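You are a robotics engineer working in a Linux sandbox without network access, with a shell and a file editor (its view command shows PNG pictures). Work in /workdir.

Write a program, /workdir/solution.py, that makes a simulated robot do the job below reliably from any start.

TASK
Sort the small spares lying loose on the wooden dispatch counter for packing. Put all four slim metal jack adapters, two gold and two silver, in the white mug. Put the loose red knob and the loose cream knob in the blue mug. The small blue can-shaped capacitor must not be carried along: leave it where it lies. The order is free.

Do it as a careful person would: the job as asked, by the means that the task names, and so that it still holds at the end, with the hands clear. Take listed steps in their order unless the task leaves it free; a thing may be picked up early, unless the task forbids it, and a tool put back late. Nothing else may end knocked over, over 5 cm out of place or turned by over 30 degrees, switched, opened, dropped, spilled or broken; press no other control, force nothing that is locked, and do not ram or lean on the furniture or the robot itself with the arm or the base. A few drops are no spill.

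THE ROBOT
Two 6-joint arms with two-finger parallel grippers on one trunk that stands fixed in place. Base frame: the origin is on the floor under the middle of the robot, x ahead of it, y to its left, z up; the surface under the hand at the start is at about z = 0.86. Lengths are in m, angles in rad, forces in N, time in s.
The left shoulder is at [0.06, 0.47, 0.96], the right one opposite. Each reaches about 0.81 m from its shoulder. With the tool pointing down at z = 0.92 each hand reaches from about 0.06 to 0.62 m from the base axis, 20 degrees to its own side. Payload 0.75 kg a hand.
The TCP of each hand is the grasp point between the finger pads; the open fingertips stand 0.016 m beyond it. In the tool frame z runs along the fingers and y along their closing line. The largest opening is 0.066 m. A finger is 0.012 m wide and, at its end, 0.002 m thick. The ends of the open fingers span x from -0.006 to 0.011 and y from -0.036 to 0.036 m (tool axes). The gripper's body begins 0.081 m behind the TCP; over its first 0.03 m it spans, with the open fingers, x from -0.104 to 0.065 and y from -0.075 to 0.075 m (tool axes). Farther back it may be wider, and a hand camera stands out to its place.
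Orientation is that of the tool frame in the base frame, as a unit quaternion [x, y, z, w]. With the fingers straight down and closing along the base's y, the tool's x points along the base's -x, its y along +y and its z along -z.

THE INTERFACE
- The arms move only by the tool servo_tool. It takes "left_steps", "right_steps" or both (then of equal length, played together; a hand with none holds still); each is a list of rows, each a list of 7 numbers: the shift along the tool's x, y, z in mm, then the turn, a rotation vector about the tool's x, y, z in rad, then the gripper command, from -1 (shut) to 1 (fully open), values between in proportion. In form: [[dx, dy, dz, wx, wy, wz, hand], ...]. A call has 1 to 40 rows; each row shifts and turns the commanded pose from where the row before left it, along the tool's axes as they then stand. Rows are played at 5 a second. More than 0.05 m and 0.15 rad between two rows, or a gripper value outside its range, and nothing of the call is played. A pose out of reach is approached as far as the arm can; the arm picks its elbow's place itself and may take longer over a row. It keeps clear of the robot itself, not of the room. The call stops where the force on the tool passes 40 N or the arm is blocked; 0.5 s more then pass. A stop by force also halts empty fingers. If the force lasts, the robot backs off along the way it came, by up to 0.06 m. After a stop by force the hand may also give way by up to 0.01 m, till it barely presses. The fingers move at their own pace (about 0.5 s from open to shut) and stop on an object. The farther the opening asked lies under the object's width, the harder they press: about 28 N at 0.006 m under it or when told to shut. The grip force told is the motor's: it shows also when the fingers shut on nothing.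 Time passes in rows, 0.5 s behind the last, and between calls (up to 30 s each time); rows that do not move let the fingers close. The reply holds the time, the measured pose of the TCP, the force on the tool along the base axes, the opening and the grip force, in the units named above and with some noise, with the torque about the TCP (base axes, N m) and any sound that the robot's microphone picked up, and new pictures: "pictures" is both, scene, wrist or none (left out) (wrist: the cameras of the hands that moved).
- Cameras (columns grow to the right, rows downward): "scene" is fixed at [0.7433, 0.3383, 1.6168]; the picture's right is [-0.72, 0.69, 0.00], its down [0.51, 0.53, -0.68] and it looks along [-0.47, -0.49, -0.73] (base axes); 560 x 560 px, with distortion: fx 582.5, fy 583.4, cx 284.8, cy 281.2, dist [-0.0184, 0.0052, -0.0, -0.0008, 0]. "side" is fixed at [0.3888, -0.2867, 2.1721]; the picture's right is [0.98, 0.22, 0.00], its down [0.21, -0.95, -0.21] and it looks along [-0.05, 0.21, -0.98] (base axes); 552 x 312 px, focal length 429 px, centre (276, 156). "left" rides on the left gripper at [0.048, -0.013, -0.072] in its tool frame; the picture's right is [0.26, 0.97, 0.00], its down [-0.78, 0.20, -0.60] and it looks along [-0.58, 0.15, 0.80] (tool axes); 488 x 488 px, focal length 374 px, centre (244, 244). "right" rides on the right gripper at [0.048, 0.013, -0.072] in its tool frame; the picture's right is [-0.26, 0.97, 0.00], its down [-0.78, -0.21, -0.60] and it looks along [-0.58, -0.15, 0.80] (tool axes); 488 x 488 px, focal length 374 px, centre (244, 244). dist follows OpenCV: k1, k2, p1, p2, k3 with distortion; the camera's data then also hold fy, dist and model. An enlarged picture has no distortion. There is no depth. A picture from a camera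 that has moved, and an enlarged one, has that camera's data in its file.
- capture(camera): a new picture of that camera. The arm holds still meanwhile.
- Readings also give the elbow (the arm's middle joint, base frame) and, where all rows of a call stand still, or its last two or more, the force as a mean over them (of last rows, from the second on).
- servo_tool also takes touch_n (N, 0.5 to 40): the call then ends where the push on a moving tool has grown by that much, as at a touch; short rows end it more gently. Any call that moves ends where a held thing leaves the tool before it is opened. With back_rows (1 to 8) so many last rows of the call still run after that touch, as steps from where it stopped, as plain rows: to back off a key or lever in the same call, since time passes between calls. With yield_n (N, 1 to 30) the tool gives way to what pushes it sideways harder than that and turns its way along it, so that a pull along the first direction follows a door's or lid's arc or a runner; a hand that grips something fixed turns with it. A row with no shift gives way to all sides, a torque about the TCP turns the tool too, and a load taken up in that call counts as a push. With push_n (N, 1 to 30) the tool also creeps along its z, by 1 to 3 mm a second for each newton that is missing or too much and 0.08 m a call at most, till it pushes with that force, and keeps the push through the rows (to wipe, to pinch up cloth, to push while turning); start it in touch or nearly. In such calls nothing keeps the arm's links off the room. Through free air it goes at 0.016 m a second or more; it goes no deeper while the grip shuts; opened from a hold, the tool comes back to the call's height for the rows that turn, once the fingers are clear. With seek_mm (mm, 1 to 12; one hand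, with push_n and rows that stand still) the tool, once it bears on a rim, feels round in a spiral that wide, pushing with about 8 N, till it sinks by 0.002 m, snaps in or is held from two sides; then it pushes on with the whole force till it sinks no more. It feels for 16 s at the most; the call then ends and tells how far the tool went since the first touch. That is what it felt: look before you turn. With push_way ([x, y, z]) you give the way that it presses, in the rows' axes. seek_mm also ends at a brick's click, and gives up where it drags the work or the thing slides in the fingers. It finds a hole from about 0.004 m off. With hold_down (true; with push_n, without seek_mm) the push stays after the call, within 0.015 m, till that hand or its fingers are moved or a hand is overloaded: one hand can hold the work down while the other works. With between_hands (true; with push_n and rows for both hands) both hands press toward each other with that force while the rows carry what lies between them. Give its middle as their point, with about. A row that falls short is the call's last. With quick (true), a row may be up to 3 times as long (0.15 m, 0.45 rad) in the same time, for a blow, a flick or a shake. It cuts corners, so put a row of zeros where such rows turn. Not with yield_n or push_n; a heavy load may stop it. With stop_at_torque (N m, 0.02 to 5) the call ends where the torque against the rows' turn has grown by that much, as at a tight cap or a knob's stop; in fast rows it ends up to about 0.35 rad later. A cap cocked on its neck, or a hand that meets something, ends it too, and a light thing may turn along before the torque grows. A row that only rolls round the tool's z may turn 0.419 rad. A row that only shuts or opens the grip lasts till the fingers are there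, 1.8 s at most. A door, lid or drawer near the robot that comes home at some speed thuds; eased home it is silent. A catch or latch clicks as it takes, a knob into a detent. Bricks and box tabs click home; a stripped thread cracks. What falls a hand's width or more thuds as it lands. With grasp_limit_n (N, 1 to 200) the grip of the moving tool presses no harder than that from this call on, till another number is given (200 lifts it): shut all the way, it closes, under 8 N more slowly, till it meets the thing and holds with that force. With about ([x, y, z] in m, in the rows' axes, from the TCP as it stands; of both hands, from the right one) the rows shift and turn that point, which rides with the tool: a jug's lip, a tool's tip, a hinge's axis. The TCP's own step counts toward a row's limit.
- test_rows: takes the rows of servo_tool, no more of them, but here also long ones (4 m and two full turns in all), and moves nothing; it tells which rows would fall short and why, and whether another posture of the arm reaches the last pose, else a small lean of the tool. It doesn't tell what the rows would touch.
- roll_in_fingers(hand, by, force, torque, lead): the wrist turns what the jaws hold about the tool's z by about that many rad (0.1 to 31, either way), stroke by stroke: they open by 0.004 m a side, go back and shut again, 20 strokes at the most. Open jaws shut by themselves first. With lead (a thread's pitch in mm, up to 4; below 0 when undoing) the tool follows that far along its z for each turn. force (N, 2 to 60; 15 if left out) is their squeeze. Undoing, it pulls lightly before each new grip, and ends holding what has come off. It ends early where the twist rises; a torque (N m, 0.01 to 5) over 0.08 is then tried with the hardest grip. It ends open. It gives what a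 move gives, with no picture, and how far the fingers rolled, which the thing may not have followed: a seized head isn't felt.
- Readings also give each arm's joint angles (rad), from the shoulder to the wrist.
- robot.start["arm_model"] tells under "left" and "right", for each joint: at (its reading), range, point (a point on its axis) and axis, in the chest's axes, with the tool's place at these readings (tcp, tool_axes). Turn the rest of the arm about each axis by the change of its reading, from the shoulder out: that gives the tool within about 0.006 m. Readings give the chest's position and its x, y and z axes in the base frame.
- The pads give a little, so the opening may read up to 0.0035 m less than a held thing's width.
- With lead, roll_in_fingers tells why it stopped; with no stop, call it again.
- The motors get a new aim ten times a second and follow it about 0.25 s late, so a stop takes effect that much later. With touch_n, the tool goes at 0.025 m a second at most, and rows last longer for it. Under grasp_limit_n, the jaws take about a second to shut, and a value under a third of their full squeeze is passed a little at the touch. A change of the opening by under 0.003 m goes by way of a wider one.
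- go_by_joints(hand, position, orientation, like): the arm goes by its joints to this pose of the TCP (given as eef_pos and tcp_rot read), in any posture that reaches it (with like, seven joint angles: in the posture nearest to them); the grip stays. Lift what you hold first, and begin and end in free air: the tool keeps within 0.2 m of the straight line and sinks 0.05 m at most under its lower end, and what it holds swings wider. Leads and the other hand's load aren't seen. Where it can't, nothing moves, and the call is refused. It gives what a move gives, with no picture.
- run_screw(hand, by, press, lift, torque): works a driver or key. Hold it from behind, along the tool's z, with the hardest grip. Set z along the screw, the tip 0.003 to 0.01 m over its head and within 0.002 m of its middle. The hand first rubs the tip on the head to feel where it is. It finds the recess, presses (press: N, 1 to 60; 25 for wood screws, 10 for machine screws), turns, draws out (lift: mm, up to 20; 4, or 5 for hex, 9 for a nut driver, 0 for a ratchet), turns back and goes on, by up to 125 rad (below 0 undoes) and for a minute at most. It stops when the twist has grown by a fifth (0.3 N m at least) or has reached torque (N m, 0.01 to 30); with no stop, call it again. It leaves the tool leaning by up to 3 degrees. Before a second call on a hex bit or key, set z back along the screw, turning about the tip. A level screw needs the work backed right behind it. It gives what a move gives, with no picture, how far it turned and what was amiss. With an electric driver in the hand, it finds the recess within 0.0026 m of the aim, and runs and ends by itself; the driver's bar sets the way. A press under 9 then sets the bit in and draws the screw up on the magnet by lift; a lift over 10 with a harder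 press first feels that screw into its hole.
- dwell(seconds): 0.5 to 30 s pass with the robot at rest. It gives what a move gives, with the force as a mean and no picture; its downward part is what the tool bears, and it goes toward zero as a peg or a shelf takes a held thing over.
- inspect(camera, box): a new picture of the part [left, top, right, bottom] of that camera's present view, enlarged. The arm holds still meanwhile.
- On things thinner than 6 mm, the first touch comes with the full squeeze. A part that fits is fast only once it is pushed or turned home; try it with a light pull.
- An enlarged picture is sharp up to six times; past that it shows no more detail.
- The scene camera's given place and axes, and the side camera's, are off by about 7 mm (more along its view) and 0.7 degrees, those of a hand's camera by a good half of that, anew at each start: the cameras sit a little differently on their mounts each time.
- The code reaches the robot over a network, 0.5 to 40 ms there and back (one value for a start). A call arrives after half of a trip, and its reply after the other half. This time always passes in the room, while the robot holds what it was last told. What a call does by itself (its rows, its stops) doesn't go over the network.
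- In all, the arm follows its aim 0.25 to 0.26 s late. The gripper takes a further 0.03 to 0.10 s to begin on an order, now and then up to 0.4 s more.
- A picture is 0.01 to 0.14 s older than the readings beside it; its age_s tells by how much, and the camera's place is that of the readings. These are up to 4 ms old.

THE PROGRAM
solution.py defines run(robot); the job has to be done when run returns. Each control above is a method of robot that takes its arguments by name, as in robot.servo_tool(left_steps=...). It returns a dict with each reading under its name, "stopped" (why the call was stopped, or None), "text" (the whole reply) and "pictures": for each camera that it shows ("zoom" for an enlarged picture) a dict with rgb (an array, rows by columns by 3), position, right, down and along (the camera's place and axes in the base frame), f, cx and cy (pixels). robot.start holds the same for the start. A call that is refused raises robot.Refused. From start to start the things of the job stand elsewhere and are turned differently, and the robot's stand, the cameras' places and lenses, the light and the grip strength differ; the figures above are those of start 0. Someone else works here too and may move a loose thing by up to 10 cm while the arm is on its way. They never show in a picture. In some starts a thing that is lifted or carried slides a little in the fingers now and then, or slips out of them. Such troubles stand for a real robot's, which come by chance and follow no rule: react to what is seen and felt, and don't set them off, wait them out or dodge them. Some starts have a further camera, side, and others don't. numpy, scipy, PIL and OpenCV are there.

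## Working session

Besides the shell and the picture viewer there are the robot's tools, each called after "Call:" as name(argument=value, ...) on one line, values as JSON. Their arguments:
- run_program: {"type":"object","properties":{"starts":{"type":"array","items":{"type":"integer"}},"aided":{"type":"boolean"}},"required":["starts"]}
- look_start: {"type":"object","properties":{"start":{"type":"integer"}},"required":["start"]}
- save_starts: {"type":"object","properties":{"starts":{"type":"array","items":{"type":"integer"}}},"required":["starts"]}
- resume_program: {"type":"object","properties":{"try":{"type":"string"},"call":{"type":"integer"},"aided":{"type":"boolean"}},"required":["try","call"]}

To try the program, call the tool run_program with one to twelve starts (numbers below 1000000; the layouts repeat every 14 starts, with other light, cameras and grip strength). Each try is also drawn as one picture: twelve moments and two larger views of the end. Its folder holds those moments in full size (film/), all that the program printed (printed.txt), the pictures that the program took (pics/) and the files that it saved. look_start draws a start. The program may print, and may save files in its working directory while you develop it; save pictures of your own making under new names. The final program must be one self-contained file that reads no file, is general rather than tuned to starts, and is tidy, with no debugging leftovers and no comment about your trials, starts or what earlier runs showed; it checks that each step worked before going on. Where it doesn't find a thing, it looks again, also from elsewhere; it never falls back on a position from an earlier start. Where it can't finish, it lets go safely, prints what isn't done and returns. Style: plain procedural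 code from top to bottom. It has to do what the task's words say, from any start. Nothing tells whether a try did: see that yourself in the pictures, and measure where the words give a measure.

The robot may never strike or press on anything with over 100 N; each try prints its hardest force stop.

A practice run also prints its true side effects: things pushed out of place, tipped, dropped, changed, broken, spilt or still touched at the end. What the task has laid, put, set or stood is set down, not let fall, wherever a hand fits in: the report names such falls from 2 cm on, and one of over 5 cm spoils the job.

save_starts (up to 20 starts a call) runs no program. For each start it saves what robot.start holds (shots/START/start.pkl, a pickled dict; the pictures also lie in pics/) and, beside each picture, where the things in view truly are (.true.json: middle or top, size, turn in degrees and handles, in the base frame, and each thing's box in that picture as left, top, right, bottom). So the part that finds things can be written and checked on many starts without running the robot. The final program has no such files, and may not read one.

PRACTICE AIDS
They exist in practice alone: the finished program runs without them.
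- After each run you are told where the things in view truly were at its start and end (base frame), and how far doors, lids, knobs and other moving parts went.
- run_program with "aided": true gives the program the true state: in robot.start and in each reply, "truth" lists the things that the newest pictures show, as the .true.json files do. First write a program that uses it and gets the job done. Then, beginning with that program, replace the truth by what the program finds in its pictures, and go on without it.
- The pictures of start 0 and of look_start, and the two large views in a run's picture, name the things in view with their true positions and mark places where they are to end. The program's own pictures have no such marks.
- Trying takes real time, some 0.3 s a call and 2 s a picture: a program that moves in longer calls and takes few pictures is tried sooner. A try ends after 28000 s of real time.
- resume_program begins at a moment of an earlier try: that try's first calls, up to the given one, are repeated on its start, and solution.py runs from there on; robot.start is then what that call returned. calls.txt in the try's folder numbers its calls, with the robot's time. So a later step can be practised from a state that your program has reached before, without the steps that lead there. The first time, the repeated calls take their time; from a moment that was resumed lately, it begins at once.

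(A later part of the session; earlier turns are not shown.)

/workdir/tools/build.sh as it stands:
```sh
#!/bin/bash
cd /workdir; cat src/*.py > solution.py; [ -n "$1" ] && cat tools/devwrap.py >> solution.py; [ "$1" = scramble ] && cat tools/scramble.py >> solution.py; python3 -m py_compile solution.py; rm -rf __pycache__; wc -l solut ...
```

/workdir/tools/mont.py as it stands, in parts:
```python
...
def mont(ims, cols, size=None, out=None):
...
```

```bash
cd /workdir; sed -n 700,1017p solution.py
```

```text
# ---------------------------------------------------------------- moving

def follow(job, arm, poses, speed=0.2, rest=0):
    """Takes the hand from where it is through these true poses. Tells whether nothing stopped it."""
    grip = float(np.clip(2 * arm["gap"] / WIDE_OPEN - 1, -1, 1))
    (place, frame), joints, rows = read_pose(job["reply"], arm), read_joints(job["reply"], arm), []
    for true_place, true_frame in poses:
        joints = inverse(true_chain(arm), true_place, true_frame, joints)
        goal, goal_frame, _ = forward(arm, joints)
        turn = rotvec(frame.T @ goal_frame)
        count = int(max(norm(goal - place) / (speed / 5), norm(turn) / 0.148)) + 1
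        for _ in range(count):
            rows.append([*(1000 * (goal - place) @ frame / count).tolist(), *(turn / count).tolist(), grip])
            frame = frame @ rot(turn / count)
        place = goal
    rows += [[0, 0, 0, 0, 0, 0, grip]] * rest
    for first in range(0, len(rows), 40):
        try:
            job["reply"] = job["robot"].servo_tool(**{arm["name"] + "_steps": rows[first:first + 40]})
        except job["robot"].Refused:
            return False
        if job["reply"]["stopped"]:
            return False
    return True


def set_gap(job, arm, gap):
    """Opens or shuts the fingers with the arm at rest."""
    arm["gap"] = gap
    follow(job, arm, [], rest=4)


def read_gap(job, arm):
    return job["reply"][arm["name"] + "_finger_gap"]


def take_view(job, arm):
    """A new picture from this hand's camera."""
    view = make_view(arm, {**job["reply"], **job["robot"].capture(camera=arm["name"])})
    if "wood" in arm:
        add_layers(view)
    return view


def line(arm, start, goal):
    """Poses along a straight line, all in reach, that roll the way round which the wrist allows."""
    (lean0, roll0), (lean1, roll1) = lean_and_roll(arm, *start), lean_and_roll(arm, *goal)
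    swing = rotvec(bearing(arm, start[0]).T @ bearing(arm, goal[0]))[2]
    count = int(max(norm(goal[0] - start[0]) / 0.03, norm([roll1 - roll0 + swing, *(lean1 - lean0)]) / 0.125)) + 1
    poses = []
    for share in np.arange(1, count + 1) / count:
        place = start[0] + share * (goal[0] - start[0])
        frame = hand_frame(arm, place, lean0 + share * (lean1 - lean0), roll0 + share * (roll1 - roll0))
        poses.append((place, within_reach(arm, place, frame)))
    return poses


def above(arm, place, frame):
    """The pose over this one at which the hand and its load pass over everything on the counter."""
    points = np.vstack([hand_points(arm["gap"]), arm["load"]])
    for _ in range(3):
        place = np.r_[place[:2], max(place[2], SAFE_Z - (points @ frame[2]).min())]
        frame = within_reach(arm, place, frame)
    return place, frame


def lift(job, arm):
    """Raises the hand straight up to the travelling height. Tells whether it got there."""
    for _ in range(4):
        pose = hand_pose(job["reply"], arm)
        top = above(arm, *pose)
        if top[0][2] - pose[0][2] < 0.012:
            return True
        follow(job, arm, line(arm, pose, (top[0] + 0.012 * UP, top[1])), speed=0.1)
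    return False


def travel(job, arm, place, frame, around=None):
    """Goes over the things on the counter to, or to above, this pose. It passes in front of the place `around`."""
    if not lift(job, arm):
        return False
    poses = line(arm, hand_pose(job["reply"], arm), above(arm, place, frame))
    if around is not None:
        for point, _ in poses[:-1]:
            if abs(point[1] - around[1]) < 0.085:
                point[0] = min(point[0], around[0] - np.sqrt(0.085 ** 2 - (point[1] - around[1]) ** 2))
    return follow(job, arm, [above(arm, *pose) for pose in poses], rest=4)


def lower(job, arm, place, frame, height):
    """Comes straight down to this height over the pose. Tells whether it got there."""
    top, goal = above(arm, place, frame), place + height * UP
    way = line(arm, hand_pose(job["reply"], arm), top) + line(arm, top, (goal, frame))
    return follow(job, arm, way, speed=0.1) and norm(hand_pose(job["reply"], arm)[0] - goal) < 0.04


def settle(job, arm, place, tolerance):
    """Takes the last of the way down in small steps, to the place or to a touch. Tells how far off it ends.

    The wrist takes up what is amiss sideways, so that shoulder and elbow keep moving one way against their friction.
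    """
    now, frame = hand_pose(job["reply"], arm)
    friction = FRICTION
    for _ in range(10):
        aside, over = norm((place - now)[:2]), now[2] - place[2]
        if aside < 0.002 and abs(over) < tolerance:
            break
        step = np.r_[(place - now)[:2], -min(over, 0.001 + 0.75 * over, 0.02 if aside < 0.003 else 0.002)]
        swing = step - UP * (step @ frame[:, 2]) / frame[2, 2]
        aim = now + step, rot(np.cross(frame[:, 2], swing) / HAND_LENGTH) @ frame
        if not follow(job, arm, [aim], speed=0.05):
            return np.inf
        now, frame = hand_pose(job["reply"], arm)
        force = job["reply"][arm["name"] + "_force"][2]
        if now[2] - aim[0][2] < 0.2 * abs(step[2]):
            friction = max(friction, force)
        elif force > friction + (2.5 if now[2] - place[2] < 0.004 else 8):
            follow(job, arm, [(now + 0.005 * UP, frame)], speed=0.05)
            break
    return norm(place - now)


def park(job, arm):
    """Takes the hand to its own side, out of the other's way."""
    place = np.array([0.27, 0.5 * arm["side"], 1.04])
    if norm((hand_pose(job["reply"], arm)[0] - place)[:2]) > 0.05:
        travel(job, arm, place, hand_frame(arm, place, (0, 0), 0))


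# ---------------------------------------------------------------- looking and checking

def on_map(job, kind):
    """How many spares of this kind lie on the counter, as far as is known."""
    return sum(spare["kind"] == kind for spare in job["spares"])


def survey(job, number):
    """Looks over the counter, from other places each time, and maps it. Tells whether both mugs were found."""
    views, angle = [], 2.4 * number
    shift = min(number, 1) * np.array([-0.015, 0.04 * np.cos(angle), 0, 0, 12 * np.sin(angle)])
    for arm in job["arms"]:
        park(job, other_arm(job, arm))
        arm["gap"] = WIDE_OPEN
        for x, y, z, tilt, roll in LOOKOUTS + shift:
            place = np.array([x, y * arm["side"], z])
            travel(job, arm, place, hand_frame(arm, place, (np.radians(tilt), 0), np.radians(roll) * arm["side"]))
            views.append(take_view(job, arm))
    job["calibrated"] = job["calibrated"] or calibrate(job["arms"], views)
    job["mugs"] = find_mugs(views) if job["calibrated"] else {}
    if len(job["mugs"]) < 2:
        return False
    job["spares"] = []
    for spare in find_spares(views, job["mugs"], 0.45):
        missing = job["to do"][spare["kind"]] > on_map(job, spare["kind"])
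        if spare["score"] > 0.72 or missing and (spare["score"] > 0.57 or job["idle"]):
            job["spares"].append(spare)
    job["heights"], job["inland"] = map_counter(views, job["mugs"], job["spares"])
    return True


def still_there(view, place, cells):
    """Whether the view shows more than bare wood in these cells about the place."""
    *_, unlike, seen = top_view([view], place + STENCIL)
    return unlike[cells & seen].sum() >= 0.35 * (cells & seen).sum()


def in_mug(view, place):
    """Whether the view from a lowered hand shows the rim or the inside of the mug at this place."""
    return check_mug(view, place) is not None or still_there(view, place, norm(STENCIL) < 0.032)


def holds(job, arm, thinnest=0.002, thickest=0.04):
    """Whether the fingers are shut on something of such a width."""
    return arm["gap"] == 0 and thinnest < read_gap(job, arm) < thickest


def look_into(job, arm, mug):
    """The colours of the mug's floor, seen from above. None where the mug isn't there."""
    arm["gap"] = WIDE_OPEN
    way = mug["place"] - arm["shoulder"]
    place = arm["shoulder"] + min(norm(way), 0.71) * unit(way)
    travel(job, arm, place, hand_frame(arm, place, (0.55, -0.3 * arm["side"]), 2.6 * arm["side"]))
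    view = take_view(job, arm)
    shift = check_mug(view, mug["place"])
    if shift is None:
        return None
    floor = mug["place"] + shift + STENCIL - (MUG_HEIGHT - 0.017) * UP
    return cv2.GaussianBlur(sample(view, colours(view), floor), (0, 0), 2.5)


def changed_share(before, after):
    """The share of a mug's floor that differs between two looks."""
    change = (after - before)[norm(STENCIL) < 0.028]
    return np.mean(norm((change - np.median(change, axis=0)) / [0.08, 0.1, 0.3]) > 1)


# ---------------------------------------------------------------- the job

def let_go(job, arm, gap):
    """Opens the fingers to this gap and takes the hand up."""
    set_gap(job, arm, gap)
    arm["load"] = NO_LOAD
    lift(job, arm)


def grip(job, arm, kind, place, frame):
    """Shuts the fingers. A hand that leans sideways first narrows them, which lets it reach deeper."""
    if abs(frame[2, 1]) > 0.2:
        set_gap(job, arm, kind["snug"])
        room = (kind["gap"] - kind["snug"]) / 2 * abs(frame[2, 1]) + 0.001
        settle(job, arm, place - frame[:, 2] * room / frame[2, 2], 0.0008)
    set_gap(job, arm, 0)


def pick_up(job, arm, spare, grasp):
    """Grips the spare and lifts it. Tells whether the hand has it."""
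    kind = KINDS[spare["kind"]]
    arm["gap"] = kind["gap"]
    body = footprint(spare["kind"], spare["way"]) & (norm(STENCIL) < 0.014)
    if (travel(job, arm, *grasp) and lower(job, arm, *grasp, HOVER)
            and still_there(take_view(job, arm), spare["place"], body) and settle(job, arm, grasp[0], 0.0012) < 0.006):
        grip(job, arm, kind, *grasp)
    if holds(job, arm, *kind["held"]):
        arm["load"] = in_hand(spare, hand_pose(job["reply"], arm))
        if lift(job, arm) and holds(job, arm):
            return True
    job["failed grasps"].append(grasp)
    let_go(job, arm, kind["gap"])
    return False


def put_in(job, arm, spare, mug, release):
    """Lowers the spare into the mug and opens the fingers there. Tells whether it was in them until then."""
    place, frame = release
    wrong = next(other for other in job["mugs"].values() if other is not mug)
    if not travel(job, arm, mug["place"] - frame @ [0.005, 0, 0.095], frame, around=wrong["place"]):
        return False
    shift = check_mug(take_view(job, arm), mug["place"])
    if shift is None or not holds(job, arm):
        return False
    place, rim = place + shift, mug["place"] + shift
    inside = (lower(job, arm, place, frame, 2 * HOVER) and check_mug(take_view(job, arm), rim) is not None
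              and settle(job, arm, place, 0.003) < 0.008 and holds(job, arm) and in_mug(take_view(job, arm), rim))
    if inside:
        let_go(job, arm, KINDS[spare["kind"]]["loose"])
    return inside


def set_down(job, arm, spare, grasp, tops):
    """Lays the spare where both hands reach it, or else back. Tells whether it was in the fingers until then."""
    for pose in 2 * [plan_set_down(job, arm, spare, grasp, tops), grasp]:
        down = (holds(job, arm) and travel(job, arm, *pose) and lower(job, arm, *pose, HOVER)
                and settle(job, arm, pose[0], 0.0012) < 0.015 and holds(job, arm))
        if down:
            spare.update(carried(spare, grasp, pose))
            break
    let_go(job, arm, KINDS[spare["kind"]]["gap"])
    return down


def sort_spare(job, spare):
    """Brings one spare to its mug, or to the other hand. Tells whether all went as the map of the counter says."""
    mug, tops = job["mugs"][KINDS[spare["kind"]]["mug"]], obstacle_tops(job, spare)
    plan = plan_move(job, spare, tops)
    if plan is None:
        return True
    arm, grasp, release = plan
    park(job, other_arm(job, arm))
    if release is None:
        return pick_up(job, arm, spare, grasp) and set_down(job, arm, spare, grasp, tops)
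    if mug.get("seen by") is not arm:
        mug["seen by"], mug["floor"] = arm, look_into(job, arm, mug)
    if mug["floor"] is None or not pick_up(job, arm, spare, grasp):
        return False
    released = put_in(job, arm, spare, mug, release)
    if holds(job, arm):     # the mug is gone from its place and may stand anywhere near it
        tops[near_mug(mug, 0.15)] = COUNTER_Z + MUG_HEIGHT
        set_down(job, arm, spare, grasp, tops)
        return False
    arm["load"] = NO_LOAD
    lift(job, arm)
    before, mug["floor"] = mug["floor"], look_into(job, arm, mug)
    if mug["floor"] is None or changed_share(before, mug["floor"]) < (0.04 if released else 0.2):
        return False
    job["to do"][spare["kind"]] = max(job["to do"][spare["kind"]] - 1, 0)
    job["spares"] = [other for other in job["spares"] if other is not spare]
    job["idle"] = 0
    return released


def sort_spares(job):
    """Goes twice through the spares on the map, for those passed on or hemmed in, until the map fails."""
    for _ in range(2):
        for spare in job["spares"]:
            if not sort_spare(job, spare):
                return


def run(robot):
    """Surveys the counter and sorts what lies there, until all spares are in their mugs and a survey shows no more."""
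    job = {"robot": robot, "reply": robot.start, "arms": [make_arm(robot.start, name) for name in ("left", "right")],
           "to do": {kind: KINDS[kind]["count"] for kind in KINDS},
           "calibrated": False, "spares": [], "failed grasps": [], "idle": 0}
    for number in range(MAX_SURVEYS):
        mapped = survey(job, number)
        if not job["spares"] and not any(job["to do"].values()):
            break
        job["idle"] += 1
        if mapped:
            sort_spares(job)
        if job["idle"] == MAX_IDLE_SURVEYS:
            break
    for arm in job["arms"]:
        park(job, arm)
    for kind, count in job["to do"].items():
        count = max(count, on_map(job, kind))
        if count:
            print(f"Not done: {count} {kind}(s) not seen to arrive in the {KINDS[kind]['mug']} mug.")
```

```bash
cd /workdir; ls runs/023_start319/pics | grep png | tr '\n' ' '; echo; ls runs/023_start319/film; cat tools/mont.py
```

```text
000_left.png 000_right.png 000_scene.png 000_side.png 004_left.png 006_left.png 009_left.png 011_left.png 014_left.png 016_left.png 019_left.png 023_right.png 025_right.png 028_right.png 030_right.png 033_right.png 035_right.png 038_right.png 041_right.png 046_right.png 056_left.png 058_left.png 061_left.png 063_left.png 066_left.png 068_left.png 071_left.png 075_right.png 077_right.png 080_right.png 082_right.png 085_right.png 087_right.png 090_right.png 093_right.png 098_right.png 110_right.png 112_right.png 117_right.png 123_right.png 125_right.png 129_right.png 141_right.png 143_right.png 148_right.png 155_right.png 159_right.png 167_right.png 169_right.png 174_right.png 180_right.png 183_right.png 191_right.png 193_right.png 198_right.png 204_right.png 207_right.png 215_right.png 217_right.png 222_right.png 228_right.png 232_right.png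 240_right.png 242_right.png 247_right.png 251_right.png 255_left.png 257_left.png 259_left.png 261_left.png 263_left.png 265_left.png 268_left.png 271_right.png 273_right.png 275_right.png 277_right.png 280_right.png 282_right.png 284_right.png 
00_0s.png
01_28s.png
02_50s.png
03_83s.png
04_114s.png
05_136s.png
06_172s.png
07_206s.png
08_255s.png
09_318s.png
10_381s.png
11_462s.png
import pickle, sys, numpy as np, cv2
def mont(ims, cols, size=None, out=None):
    if size is None: size=(max(i.shape[1] for i in ims),max(i.shape[0] for i in ims))
    rows=(len(ims)+cols-1)//cols
    M=np.zeros((rows*size[1],cols*size[0],3),np.uint8)
    for k,im in enumerate(ims):
        s=min(size[0]/im.shape[1],size[1]/im.shape[0])
        if s!=1: im=cv2.resize(im,(int(im.shape[1]*s),int(im.shape[0]*s)),interpolation=cv2.INTER_AREA if s<1 else cv2.INTER_CUBIC)
        r,c=divmod(k,cols)
        M[r*size[1]:r*size[1]+im.shape[0],c*size[0]:c*size[0]+im.shape[1]]=im
    if out: cv2.imwrite(out,M[...,::-1])
    return M
if __name__=='__main__':
    cam=sys.argv[1]; ims=[]
    for s in range(int(sys.argv[2]),int(sys.argv[3])):
        d=pickle.load(open(f'shots/{s}/start.pkl','rb'))
        if cam in d['pictures']:
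            im=d['pictures'][cam]['rgb'].copy()
            cv2.putText(im,str(s),(5,25),0,0.8,(255,255,0),2); ims.append(im)
    mont(ims,4,(480,440),f'view/m_{cam}.png')
```

```bash
cd /workdir; cp solution.py /tmp/final_solution.py; grep -n "^FRICTION\|^HOVER" solution.py; cat > solution.py <<'E'
def run(robot):
    print(robot.start["text"])
    robot.capture(camera="right")
    robot.capture(camera="left")
    robot.capture(camera="scene")
E
```

```text
49:HOVER = 0.022                           # the last part of the way down, which is taken in small steps
50:FRICTION = 7.0                          # the joints' friction reads as this upward force on a freely sinking hand
```

Call:
resume_program(try="023_start319", call=37)

```text
start 319: the program ran to its end; ended at 79 s after 3 calls; force stops 0; side effects: mug blue is still touched; picture: runs/024_start319/film.png
truly, at the start (base frame, m): jack adapter middle [0.343, -0.207, 0.866], turned 90.0 degrees; mug middle [0.566, -0.233, 0.907], turned 7.0 degrees; jack adapter middle [0.419, -0.242, 0.866], turned 81.0 degrees; jack adapter middle [0.431, -0.143, 0.866], turned -160.0 degrees; jack adapter middle [0.341, -0.11, 0.866], turned -55.0 degrees; spare knob middle [0.344, -0.002, 0.869], turned 149.0 degrees; mug middle [0.556, -0.087, 0.907], turned 7.0 degrees; spare knob middle [0.415, 0.012, 0.869], turned -156.0 degrees; capacitor middle [0.332, 0.071, 0.869], turned -24.0 degrees; ink pad middle [0.41, 0.37, 0.866], turned 93.0 degrees; dispatch card middle [0.41, 0.65, 0.86], turned 90.0 degrees; tape box middle [0.43, -0.394, 0.87], turned 94.0 degrees; rubber stamp middle [0.41, 0.23, 0.896], turned 90.0 degrees; scale tare button middle [0.584, 0.25, 0.909], slid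 to -0.0 (shut 0.0, open 0.004)
truly, at the end (base frame, m): jack adapter middle [0.343, -0.207, 0.866], turned 90.0 degrees; mug middle [0.566, -0.233, 0.907], turned 7.0 degrees; jack adapter middle [0.419, -0.242, 0.866], turned 81.0 degrees; jack adapter middle [0.431, -0.143, 0.866], turned -160.0 degrees; jack adapter middle [0.341, -0.11, 0.866], turned -55.0 degrees; spare knob middle [0.344, -0.002, 0.869], turned 149.0 degrees; mug middle [0.524, -0.14, 0.907], turned -3.0 degrees; spare knob middle [0.415, 0.012, 0.869], turned -156.0 degrees; capacitor middle [0.332, 0.071, 0.869], turned -24.0 degrees; tape box middle [0.43, -0.394, 0.87], turned 94.0 degrees; ink pad middle [0.41, 0.37, 0.866], turned 93.0 degrees; dispatch card middle [0.41, 0.65, 0.86], turned 90.0 degrees; rubber stamp middle [0.41, 0.23, 0.896], turned 90.0 degrees; rewinder crank middle [0.736, -0.31, 1.015], turned to 0.0 degrees (shut 0.0, open 360.0); rewinder feed reel middle [0.74, 0.01, 1.01], turned to 0.0 degrees (shut 0.0, open 360.0); wrapper power switch middle [0.537, -0.56, 0.899], turned to -0.0 degrees (shut 0.0, open 38.0)
truly, parts that move: scale tare button slides from 0 (shut) to 4 (open) mm: -0 at the start, -0 to -0 on the way, -0 at the end; wrapper power switch turns from 0 (shut) to 38 (open) degrees: -0 at the start, -0 to -0 on the way, -0 at the end; wrapper seal button slides from 0 (shut) to 4 (open) mm: -0 at the start, -0 to -0 on the way, -0 at the end; printer print button slides from 0 (shut) to 4 (open) mm: -0 at the start, -0 to -0 on the way, -0 at the end; rewinder feed reel turns from 0 (shut) to 360 (open) degrees: 0 at the start, 0 to 0 on the way, 0 at the end; rewinder crank turns from 0 (shut) to 360 (open) degrees: 0 at the start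, 0 to 0 on the way, 0 at the end; shrink wrapper hood turns from 0 (shut) to 70 (open) degrees: -0 at the start, -0 to -0 on the way, -0 at the end; top shirt drawer slides from 0 (shut) to 368 (open) mm: 0 at the start, 0 to 0 on the way, 0 at the end
time_s: 78.7
left_eef_pos: [0.269, 0.4996, 1.0387]
left_tcp_rot: [-0.073, 0.997, -0.006, -0.004]
left_force: [3.0, 0.0, 0.2]
left_moment: [0.06, -0.03, 0.03]
left_finger_gap: 0.066
left_grasp_force: 0.3
left_joint angles: [-0.152, -0.483, 0.0, 2.103, 0.01, 1.531, -0.005]
left_elbow: [-0.0244, 0.4552, 1.2522]
right_eef_pos: [0.4408, -0.1662, 0.9006]
right_tcp_rot: [0.548, 0.826, 0.093, -0.088]
right_force: [3.0, 2.0, 18.5]
right_moment: [0.3, -0.8, -0.22]
right_finger_gap: 0.0246
right_grasp_force: 0.1
right_joint angles: [0.578, 0.456, 0.0, 1.489, 0.264, 1.108, 1.641]
right_elbow: [0.2128, -0.3691, 1.202]
right joints allow a turn about the tool's z of: [1.396, -4.712]
chest position: [-0.0005, -0.0, 0.9598]
chest axes: [[1.0, 0.0, 0.0005], [0.0, 1.0, 0.0001], [-0.0005, -0.0001, 1.0]]
```

Call:
resume_program(try="023_start320", call=154)

```text
start 320: the program ran to its end; ended at 284 s after 3 calls; force stops 0; side effects: none; picture: runs/025_start320/film.png
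truly, at the start (base frame, m): jack adapter middle [0.506, -0.11, 0.866], turned -180.0 degrees; mug middle [0.57, -0.23, 0.907], turned -90.0 degrees; jack adapter middle [0.345, -0.227, 0.866], turned 68.0 degrees; jack adapter middle [0.428, -0.181, 0.866], turned 106.0 degrees; jack adapter middle [0.356, -0.022, 0.866], turned -46.0 degrees; spare knob middle [0.428, -0.012, 0.869], turned 24.0 degrees; mug middle [0.553, 0.032, 0.907], turned 94.0 degrees; spare knob middle [0.468, 0.062, 0.869], turned -138.0 degrees; capacitor middle [0.36, 0.037, 0.869], turned 118.0 degrees; rubber stamp middle [0.41, 0.23, 0.896], turned 90.0 degrees; tape box middle [0.43, -0.409, 0.87], turned 94.0 degrees; scale tare button middle [0.584, 0.25, 0.909], slid to -0.0 (shut 0.0, open 0.004); ink pad middle [0.41, 0.37, 0.866], turned 93.0 degrees
truly, at the end (base frame, m): jack adapter middle [0.573, -0.224, 0.873], turned 109.0 degrees; mug middle [0.57, -0.23, 0.907], turned -90.0 degrees; jack adapter middle [0.566, -0.2, 0.877], turned 101.0 degrees; jack adapter middle [0.561, -0.219, 0.88], turned -140.0 degrees; jack adapter middle [0.356, -0.022, 0.866], turned -46.0 degrees; spare knob middle [0.571, 0.001, 0.878], turned 12.0 degrees; mug middle [0.553, 0.032, 0.907], turned 94.0 degrees; spare knob middle [0.541, -0.001, 0.876], turned -146.0 degrees; capacitor middle [0.36, 0.037, 0.869], turned 118.0 degrees; rubber stamp middle [0.41, 0.23, 0.896], turned 90.0 degrees; ink pad middle [0.41, 0.37, 0.866], turned 93.0 degrees; dispatch card middle [0.41, 0.65, 0.86], turned 90.0 degrees; scale tare button middle [0.584, 0.25, 0.909], slid to -0.0 (shut 0.0, open 0.004); rewinder feed reel middle [0.74, 0.01, 1.01], turned to 0.0 degrees (shut 0.0, open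 360.0); tape box middle [0.43, -0.409, 0.87], turned 94.0 degrees; top shirt drawer middle [0.509, 0.557, 0.707], slid to 0.0 (shut 0.0, open 0.368)
truly, parts that move: scale tare button slides from 0 (shut) to 4 (open) mm: -0 at the start, -0 to -0 on the way, -0 at the end; wrapper power switch turns from 0 (shut) to 38 (open) degrees: -0 at the start, -0 to -0 on the way, -0 at the end; top label drawer slides from 0 (shut) to 368 (open) mm: 0 at the start, 0 to 0 on the way, 0 at the end; rewinder feed reel turns from 0 (shut) to 360 (open) degrees: 0 at the start, 0 to 0 on the way, 0 at the end; top shirt drawer slides from 0 (shut) to 368 (open) mm: 0 at the start, 0 to 0 on the way, 0 at the end; rewinder crank turns from 0 (shut) to 360 (open) degrees: 0 at the start, 0 to 0 on the way, 0 at the end; shrink wrapper hood turns from 0 (shut) to 70 (open) degrees: -0 at the start, -0 to -0 on the way, -0 at the end; mailer cupboard door turns from 0 (shut) to 105 (open) degrees: 0 at the start, 0 to 0 on the way, 0 at the end
time_s: 283.7
left_eef_pos: [0.2663, 0.4996, 1.0345]
left_tcp_rot: [-0.09, 0.996, -0.028, -0.006]
left_force: [1.3, 0.3, -0.5]
left_moment: [0.04, -0.03, 0.01]
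left_finger_gap: 0.0657
left_grasp_force: 0.0
left_joint angles: [-0.194, -0.487, 0.0, 2.121, 0.054, 1.525, -0.017]
left_elbow: [-0.0242, 0.454, 1.2534]
right_eef_pos: [0.3665, -0.0095, 0.8853]
right_tcp_rot: [-0.383, 0.923, 0.03, 0.028]
right_force: [4.1, 6.1, 6.3]
right_moment: [-0.25, 0.29, 0.0]
right_finger_gap: 0.0255
right_grasp_force: 0.1
right_joint angles: [0.976, 0.724, 0.0, 1.051, 0.021, 1.286, 0.183]
right_elbow: [0.1965, -0.2674, 1.1463]
right joints allow a turn about the tool's z of: [2.793, -3.142]
chest position: [-0.0001, 0.0001, 0.96]
chest axes: [[1.0, 0.0, 0.0], [0.0, 1.0, 0.0], [0.0, 0.0, 1.0]]
```

Call:
resume_program(try="023_start325", call=171)

```text
start 325: the program ran to its end; ended at 307 s after 3 calls; force stops 0; side effects: none; picture: runs/026_start325/film.png
truly, at the start (base frame, m): jack adapter middle [0.349, -0.144, 0.866], turned 41.0 degrees; mug middle [0.57, -0.25, 0.907], turned 96.0 degrees; jack adapter middle [0.35, -0.295, 0.866], turned 107.0 degrees; jack adapter middle [0.353, -0.226, 0.866], turned 90.0 degrees; jack adapter middle [0.397, -0.061, 0.866], turned 135.0 degrees; spare knob middle [0.436, -0.201, 0.869], turned -14.0 degrees; mug middle [0.576, -0.068, 0.907], turned 2.0 degrees; spare knob middle [0.464, -0.028, 0.869], turned 54.0 degrees; capacitor middle [0.368, 0.014, 0.869], turned 97.0 degrees; ink pad middle [0.41, 0.37, 0.866], turned 93.0 degrees; dispatch card middle [0.41, 0.65, 0.86], turned 90.0 degrees; rubber stamp middle [0.41, 0.23, 0.896], turned 90.0 degrees; tape box middle [0.43, -0.426, 0.87], turned 94.0 degrees; scale tare button middle [0.584, 0.25, 0.909], slid to -0.0 (shut 0.0, open 0.004)
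truly, at the end (base frame, m): jack adapter middle [0.572, -0.276, 0.873], turned -89.0 degrees; mug middle [0.57, -0.25, 0.907], turned 96.0 degrees; jack adapter middle [0.348, -0.299, 0.866], turned 113.0 degrees; jack adapter middle [0.57, -0.261, 0.873], turned 89.0 degrees; jack adapter middle [0.563, -0.245, 0.896], turned -179.0 degrees; spare knob middle [0.436, -0.201, 0.869], turned -14.0 degrees; mug middle [0.595, -0.003, 0.907], turned 3.0 degrees; spare knob middle [0.563, -0.011, 0.878], turned 46.0 degrees; capacitor middle [0.368, 0.014, 0.869], turned 97.0 degrees; tape box middle [0.43, -0.426, 0.87], turned 94.0 degrees; ink pad middle [0.41, 0.37, 0.866], turned 93.0 degrees; dispatch card middle [0.41, 0.65, 0.86], turned 90.0 degrees; rubber stamp middle [0.41, 0.23, 0.896], turned 90.0 degrees; compact disc case middle [0.43, -0.67, 0.865], turned 100.0 degrees; rewinder crank middle [0.736, -0.31, 1.015], turned to 0.0 degrees (shut 0.0, open 360.0); top shirt drawer middle [0.509, 0.557, 0.707], slid to 0.0 (shut 0.0, open 0.368)
truly, parts that move: scale tare button slides from 0 (shut) to 4 (open) mm: -0 at the start, -0 to -0 on the way, -0 at the end; wrapper seal button slides from 0 (shut) to 4 (open) mm: -0 at the start, -0 to -0 on the way, -0 at the end; printer print button slides from 0 (shut) to 4 (open) mm: -0 at the start, -0 to -0 on the way, -0 at the end; rewinder feed reel turns from 0 (shut) to 360 (open) degrees: 0 at the start, 0 to 0 on the way, 0 at the end; top label drawer slides from 0 (shut) to 368 (open) mm: 0 at the start, 0 to 0 on the way, 0 at the end; top shirt drawer slides from 0 (shut) to 368 (open) mm: 0 at the start, 0 to 0 on the way, 0 at the end; rewinder crank turns from 0 (shut) to 360 (open) degrees: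 0 at the start, 0 to 0 on the way, 0 at the end; shrink wrapper hood turns from 0 (shut) to 70 (open) degrees: -0 at the start, -0 to -0 on the way, -0 at the end
time_s: 307.0
left_eef_pos: [0.2738, 0.4983, 1.0369]
left_tcp_rot: [-0.08, 0.997, -0.01, 0.004]
left_force: [0.2, 0.5, -0.5]
left_moment: [-0.01, -0.04, -0.01]
left_finger_gap: 0.0657
left_grasp_force: 0.1
left_joint angles: [-0.15, -0.478, 0.0, 2.107, 0.021, 1.506, 0.009]
left_elbow: [-0.0237, 0.4563, 1.2558]
right_eef_pos: [0.3442, -0.3042, 0.9635]
right_tcp_rot: [-0.211, 0.966, -0.11, -0.1]
right_force: [2.1, 0.6, 4.8]
right_moment: [-0.09, 0.22, -0.03]
right_finger_gap: 0.0
right_grasp_force: 25.9
right_joint angles: [0.604, 0.126, 0.0, 1.77, -0.126, 1.518, 0.197]
right_elbow: [0.1425, -0.4147, 1.2506]
right joints allow a turn about the tool's z of: [2.793, -3.142]
chest position: [-0.0001, -0.0, 0.9602]
chest axes: [[1.0, 0.0, 0.0], [0.0, 1.0, 0.0], [0.0, 0.0, 1.0]]
stopped in row 9 (right hand): the held thing left the tool; the commanded pose is now the measured one
```

Call:
resume_program(try="023_start320", call=157)

```text
start 320: the program ran to its end; ended at 288 s after 3 calls; force stops 0; side effects: none; picture: runs/027_start320/film.png
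truly, at the start (base frame, m): jack adapter middle [0.506, -0.11, 0.866], turned -180.0 degrees; mug middle [0.57, -0.23, 0.907], turned -90.0 degrees; jack adapter middle [0.345, -0.227, 0.866], turned 68.0 degrees; jack adapter middle [0.428, -0.181, 0.866], turned 106.0 degrees; jack adapter middle [0.356, -0.022, 0.866], turned -46.0 degrees; spare knob middle [0.428, -0.012, 0.869], turned 24.0 degrees; mug middle [0.553, 0.032, 0.907], turned 94.0 degrees; spare knob middle [0.468, 0.062, 0.869], turned -138.0 degrees; capacitor middle [0.36, 0.037, 0.869], turned 118.0 degrees; rubber stamp middle [0.41, 0.23, 0.896], turned 90.0 degrees; tape box middle [0.43, -0.409, 0.87], turned 94.0 degrees; scale tare button middle [0.584, 0.25, 0.909], slid to -0.0 (shut 0.0, open 0.004); ink pad middle [0.41, 0.37, 0.866], turned 93.0 degrees
truly, at the end (base frame, m): jack adapter middle [0.573, -0.224, 0.873], turned 109.0 degrees; mug middle [0.57, -0.23, 0.907], turned -90.0 degrees; jack adapter middle [0.566, -0.2, 0.877], turned 101.0 degrees; jack adapter middle [0.561, -0.219, 0.88], turned -140.0 degrees; jack adapter middle [0.357, -0.029, 0.866], turned -46.0 degrees; spare knob middle [0.571, 0.001, 0.878], turned 12.0 degrees; mug middle [0.553, 0.032, 0.907], turned 94.0 degrees; spare knob middle [0.541, -0.001, 0.876], turned -146.0 degrees; capacitor middle [0.36, 0.037, 0.869], turned 118.0 degrees; rubber stamp middle [0.41, 0.23, 0.896], turned 90.0 degrees; ink pad middle [0.41, 0.37, 0.866], turned 93.0 degrees; dispatch card middle [0.41, 0.65, 0.86], turned 90.0 degrees; scale tare button middle [0.584, 0.25, 0.909], slid to -0.0 (shut 0.0, open 0.004); rewinder feed reel middle [0.74, 0.01, 1.01], turned to 0.0 degrees (shut 0.0, open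 360.0); tape box middle [0.43, -0.409, 0.87], turned 94.0 degrees; top shirt drawer middle [0.509, 0.557, 0.707], slid to 0.0 (shut 0.0, open 0.368)
truly, parts that move: scale tare button slides from 0 (shut) to 4 (open) mm: -0 at the start, -0 to -0 on the way, -0 at the end; rewinder feed reel turns from 0 (shut) to 360 (open) degrees: 0 at the start, 0 to 0 on the way, 0 at the end; top shirt drawer slides from 0 (shut) to 368 (open) mm: 0 at the start, 0 to 0 on the way, 0 at the end
time_s: 288.2
left_eef_pos: [0.2662, 0.4996, 1.0346]
left_tcp_rot: [-0.09, 0.996, -0.028, -0.006]
left_force: [-1.9, 0.1, -1.0]
left_moment: [0.01, 0.01, -0.01]
left_finger_gap: 0.0657
left_grasp_force: 0.0
left_joint angles: [-0.194, -0.487, 0.0, 2.121, 0.054, 1.525, -0.017]
left_elbow: [-0.0242, 0.454, 1.2534]
right_eef_pos: [0.3668, -0.0126, 0.9525]
right_tcp_rot: [-0.385, 0.922, 0.021, 0.023]
right_force: [7.5, 11.8, 6.6]
right_moment: [-0.34, 0.13, 0.0]
right_finger_gap: 0.0
right_grasp_force: 26.1
right_joint angles: [0.976, 0.698, 0.0, 0.871, 0.01, 1.51, 0.183]
right_elbow: [0.1945, -0.2714, 1.1523]
right joints allow a turn about the tool's z of: [2.793, -3.142]
chest position: [-0.0001, 0.0001, 0.96]
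chest axes: [[1.0, 0.0, 0.0], [0.0, 1.0, 0.0], [0.0, 0.0, 1.0]]
stopped in row 9 (right hand): the held thing left the tool; the commanded pose is now the measured one
```

```bash
cd /workdir; tools/build.sh; md5sum solution.py /tmp/final_solution.py runs/023_start327/solution.py; python3 - <<'E'
import sys,glob,cv2,numpy as np; sys.path.insert(0,'tools')
from mont import mont
import json
ims=[]
for d in sorted(glob.glob('runs/023_*')):
    F=[f for f in sorted(glob.glob(d+'/pics/*right.png')) if '/000_' not in f]
    im=cv2.imread(F[-2])[...,::-1]; im=(255*(im/255.)**.75).astype('u1').copy(); cv2.putText(im,d[-3:],(4,34),0,1.3,(255,255,0),3); ims.append(im)
mont(ims,4,(380,380),'view/end023.png')
E
```

```text
1017 solution.py
2a958ef3c06b441de19829aaecdec744  solution.py
2a958ef3c06b441de19829aaecdec744  /tmp/final_solution.py
2a958ef3c06b441de19829aaecdec744  runs/023_start327/solution.py
```

View /workdir/view/end023.png

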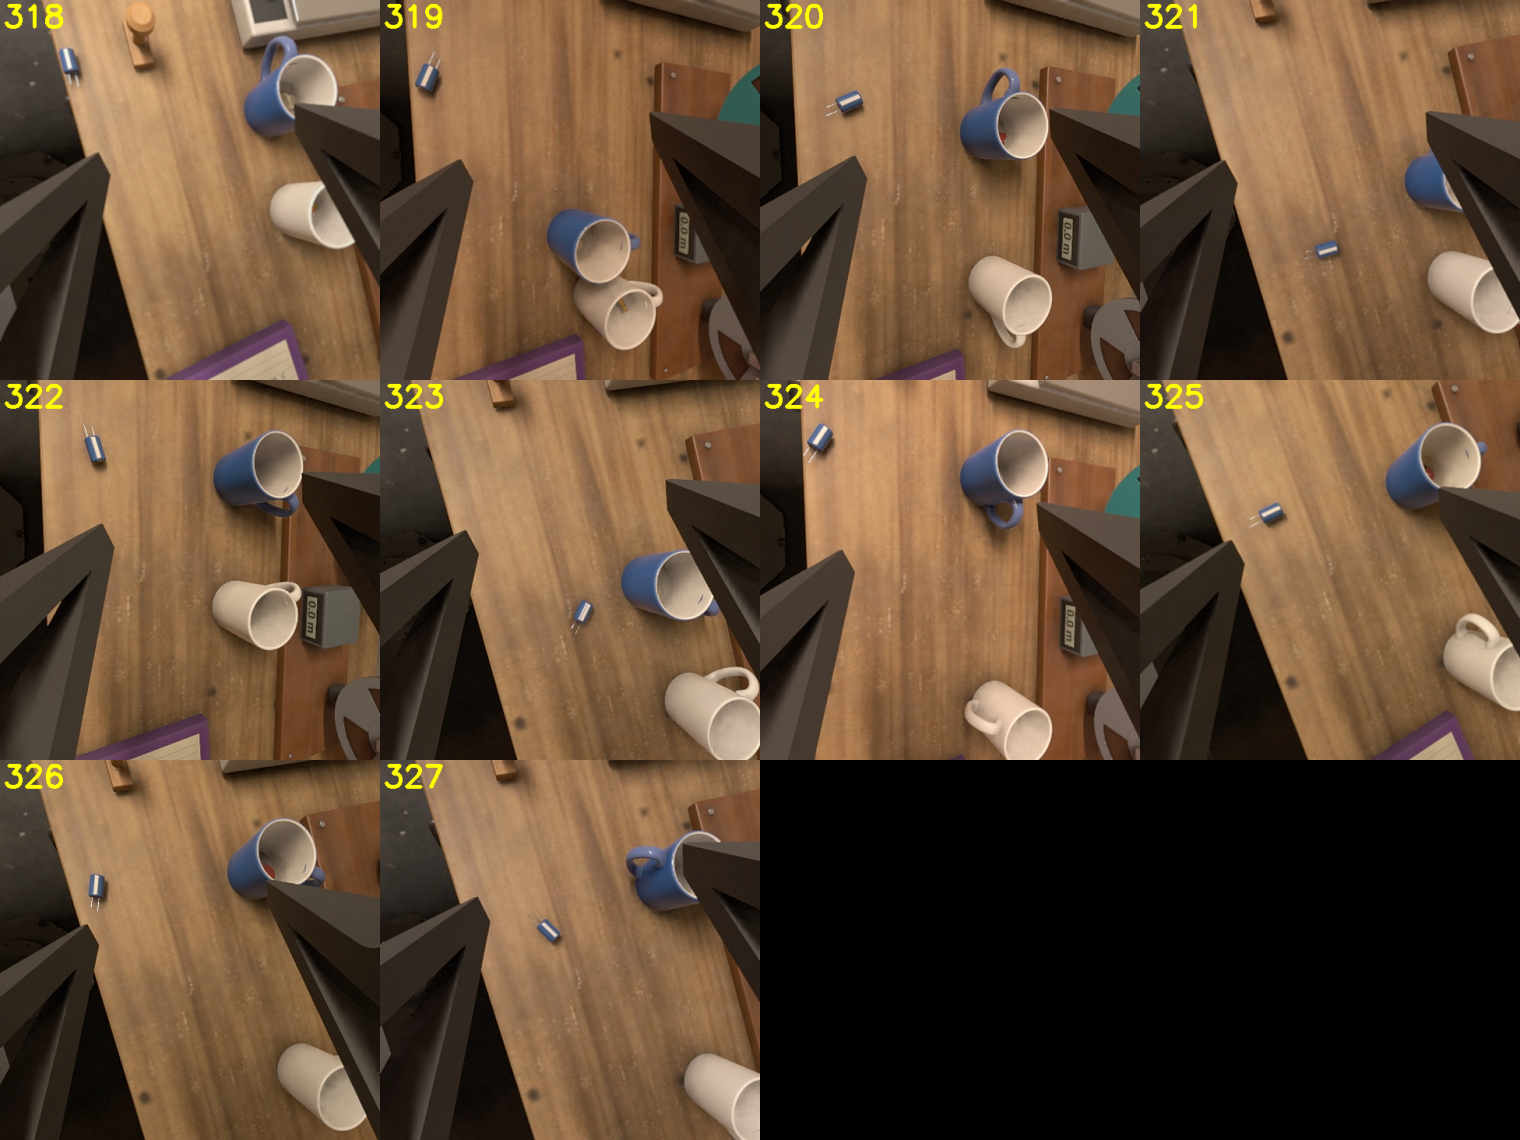

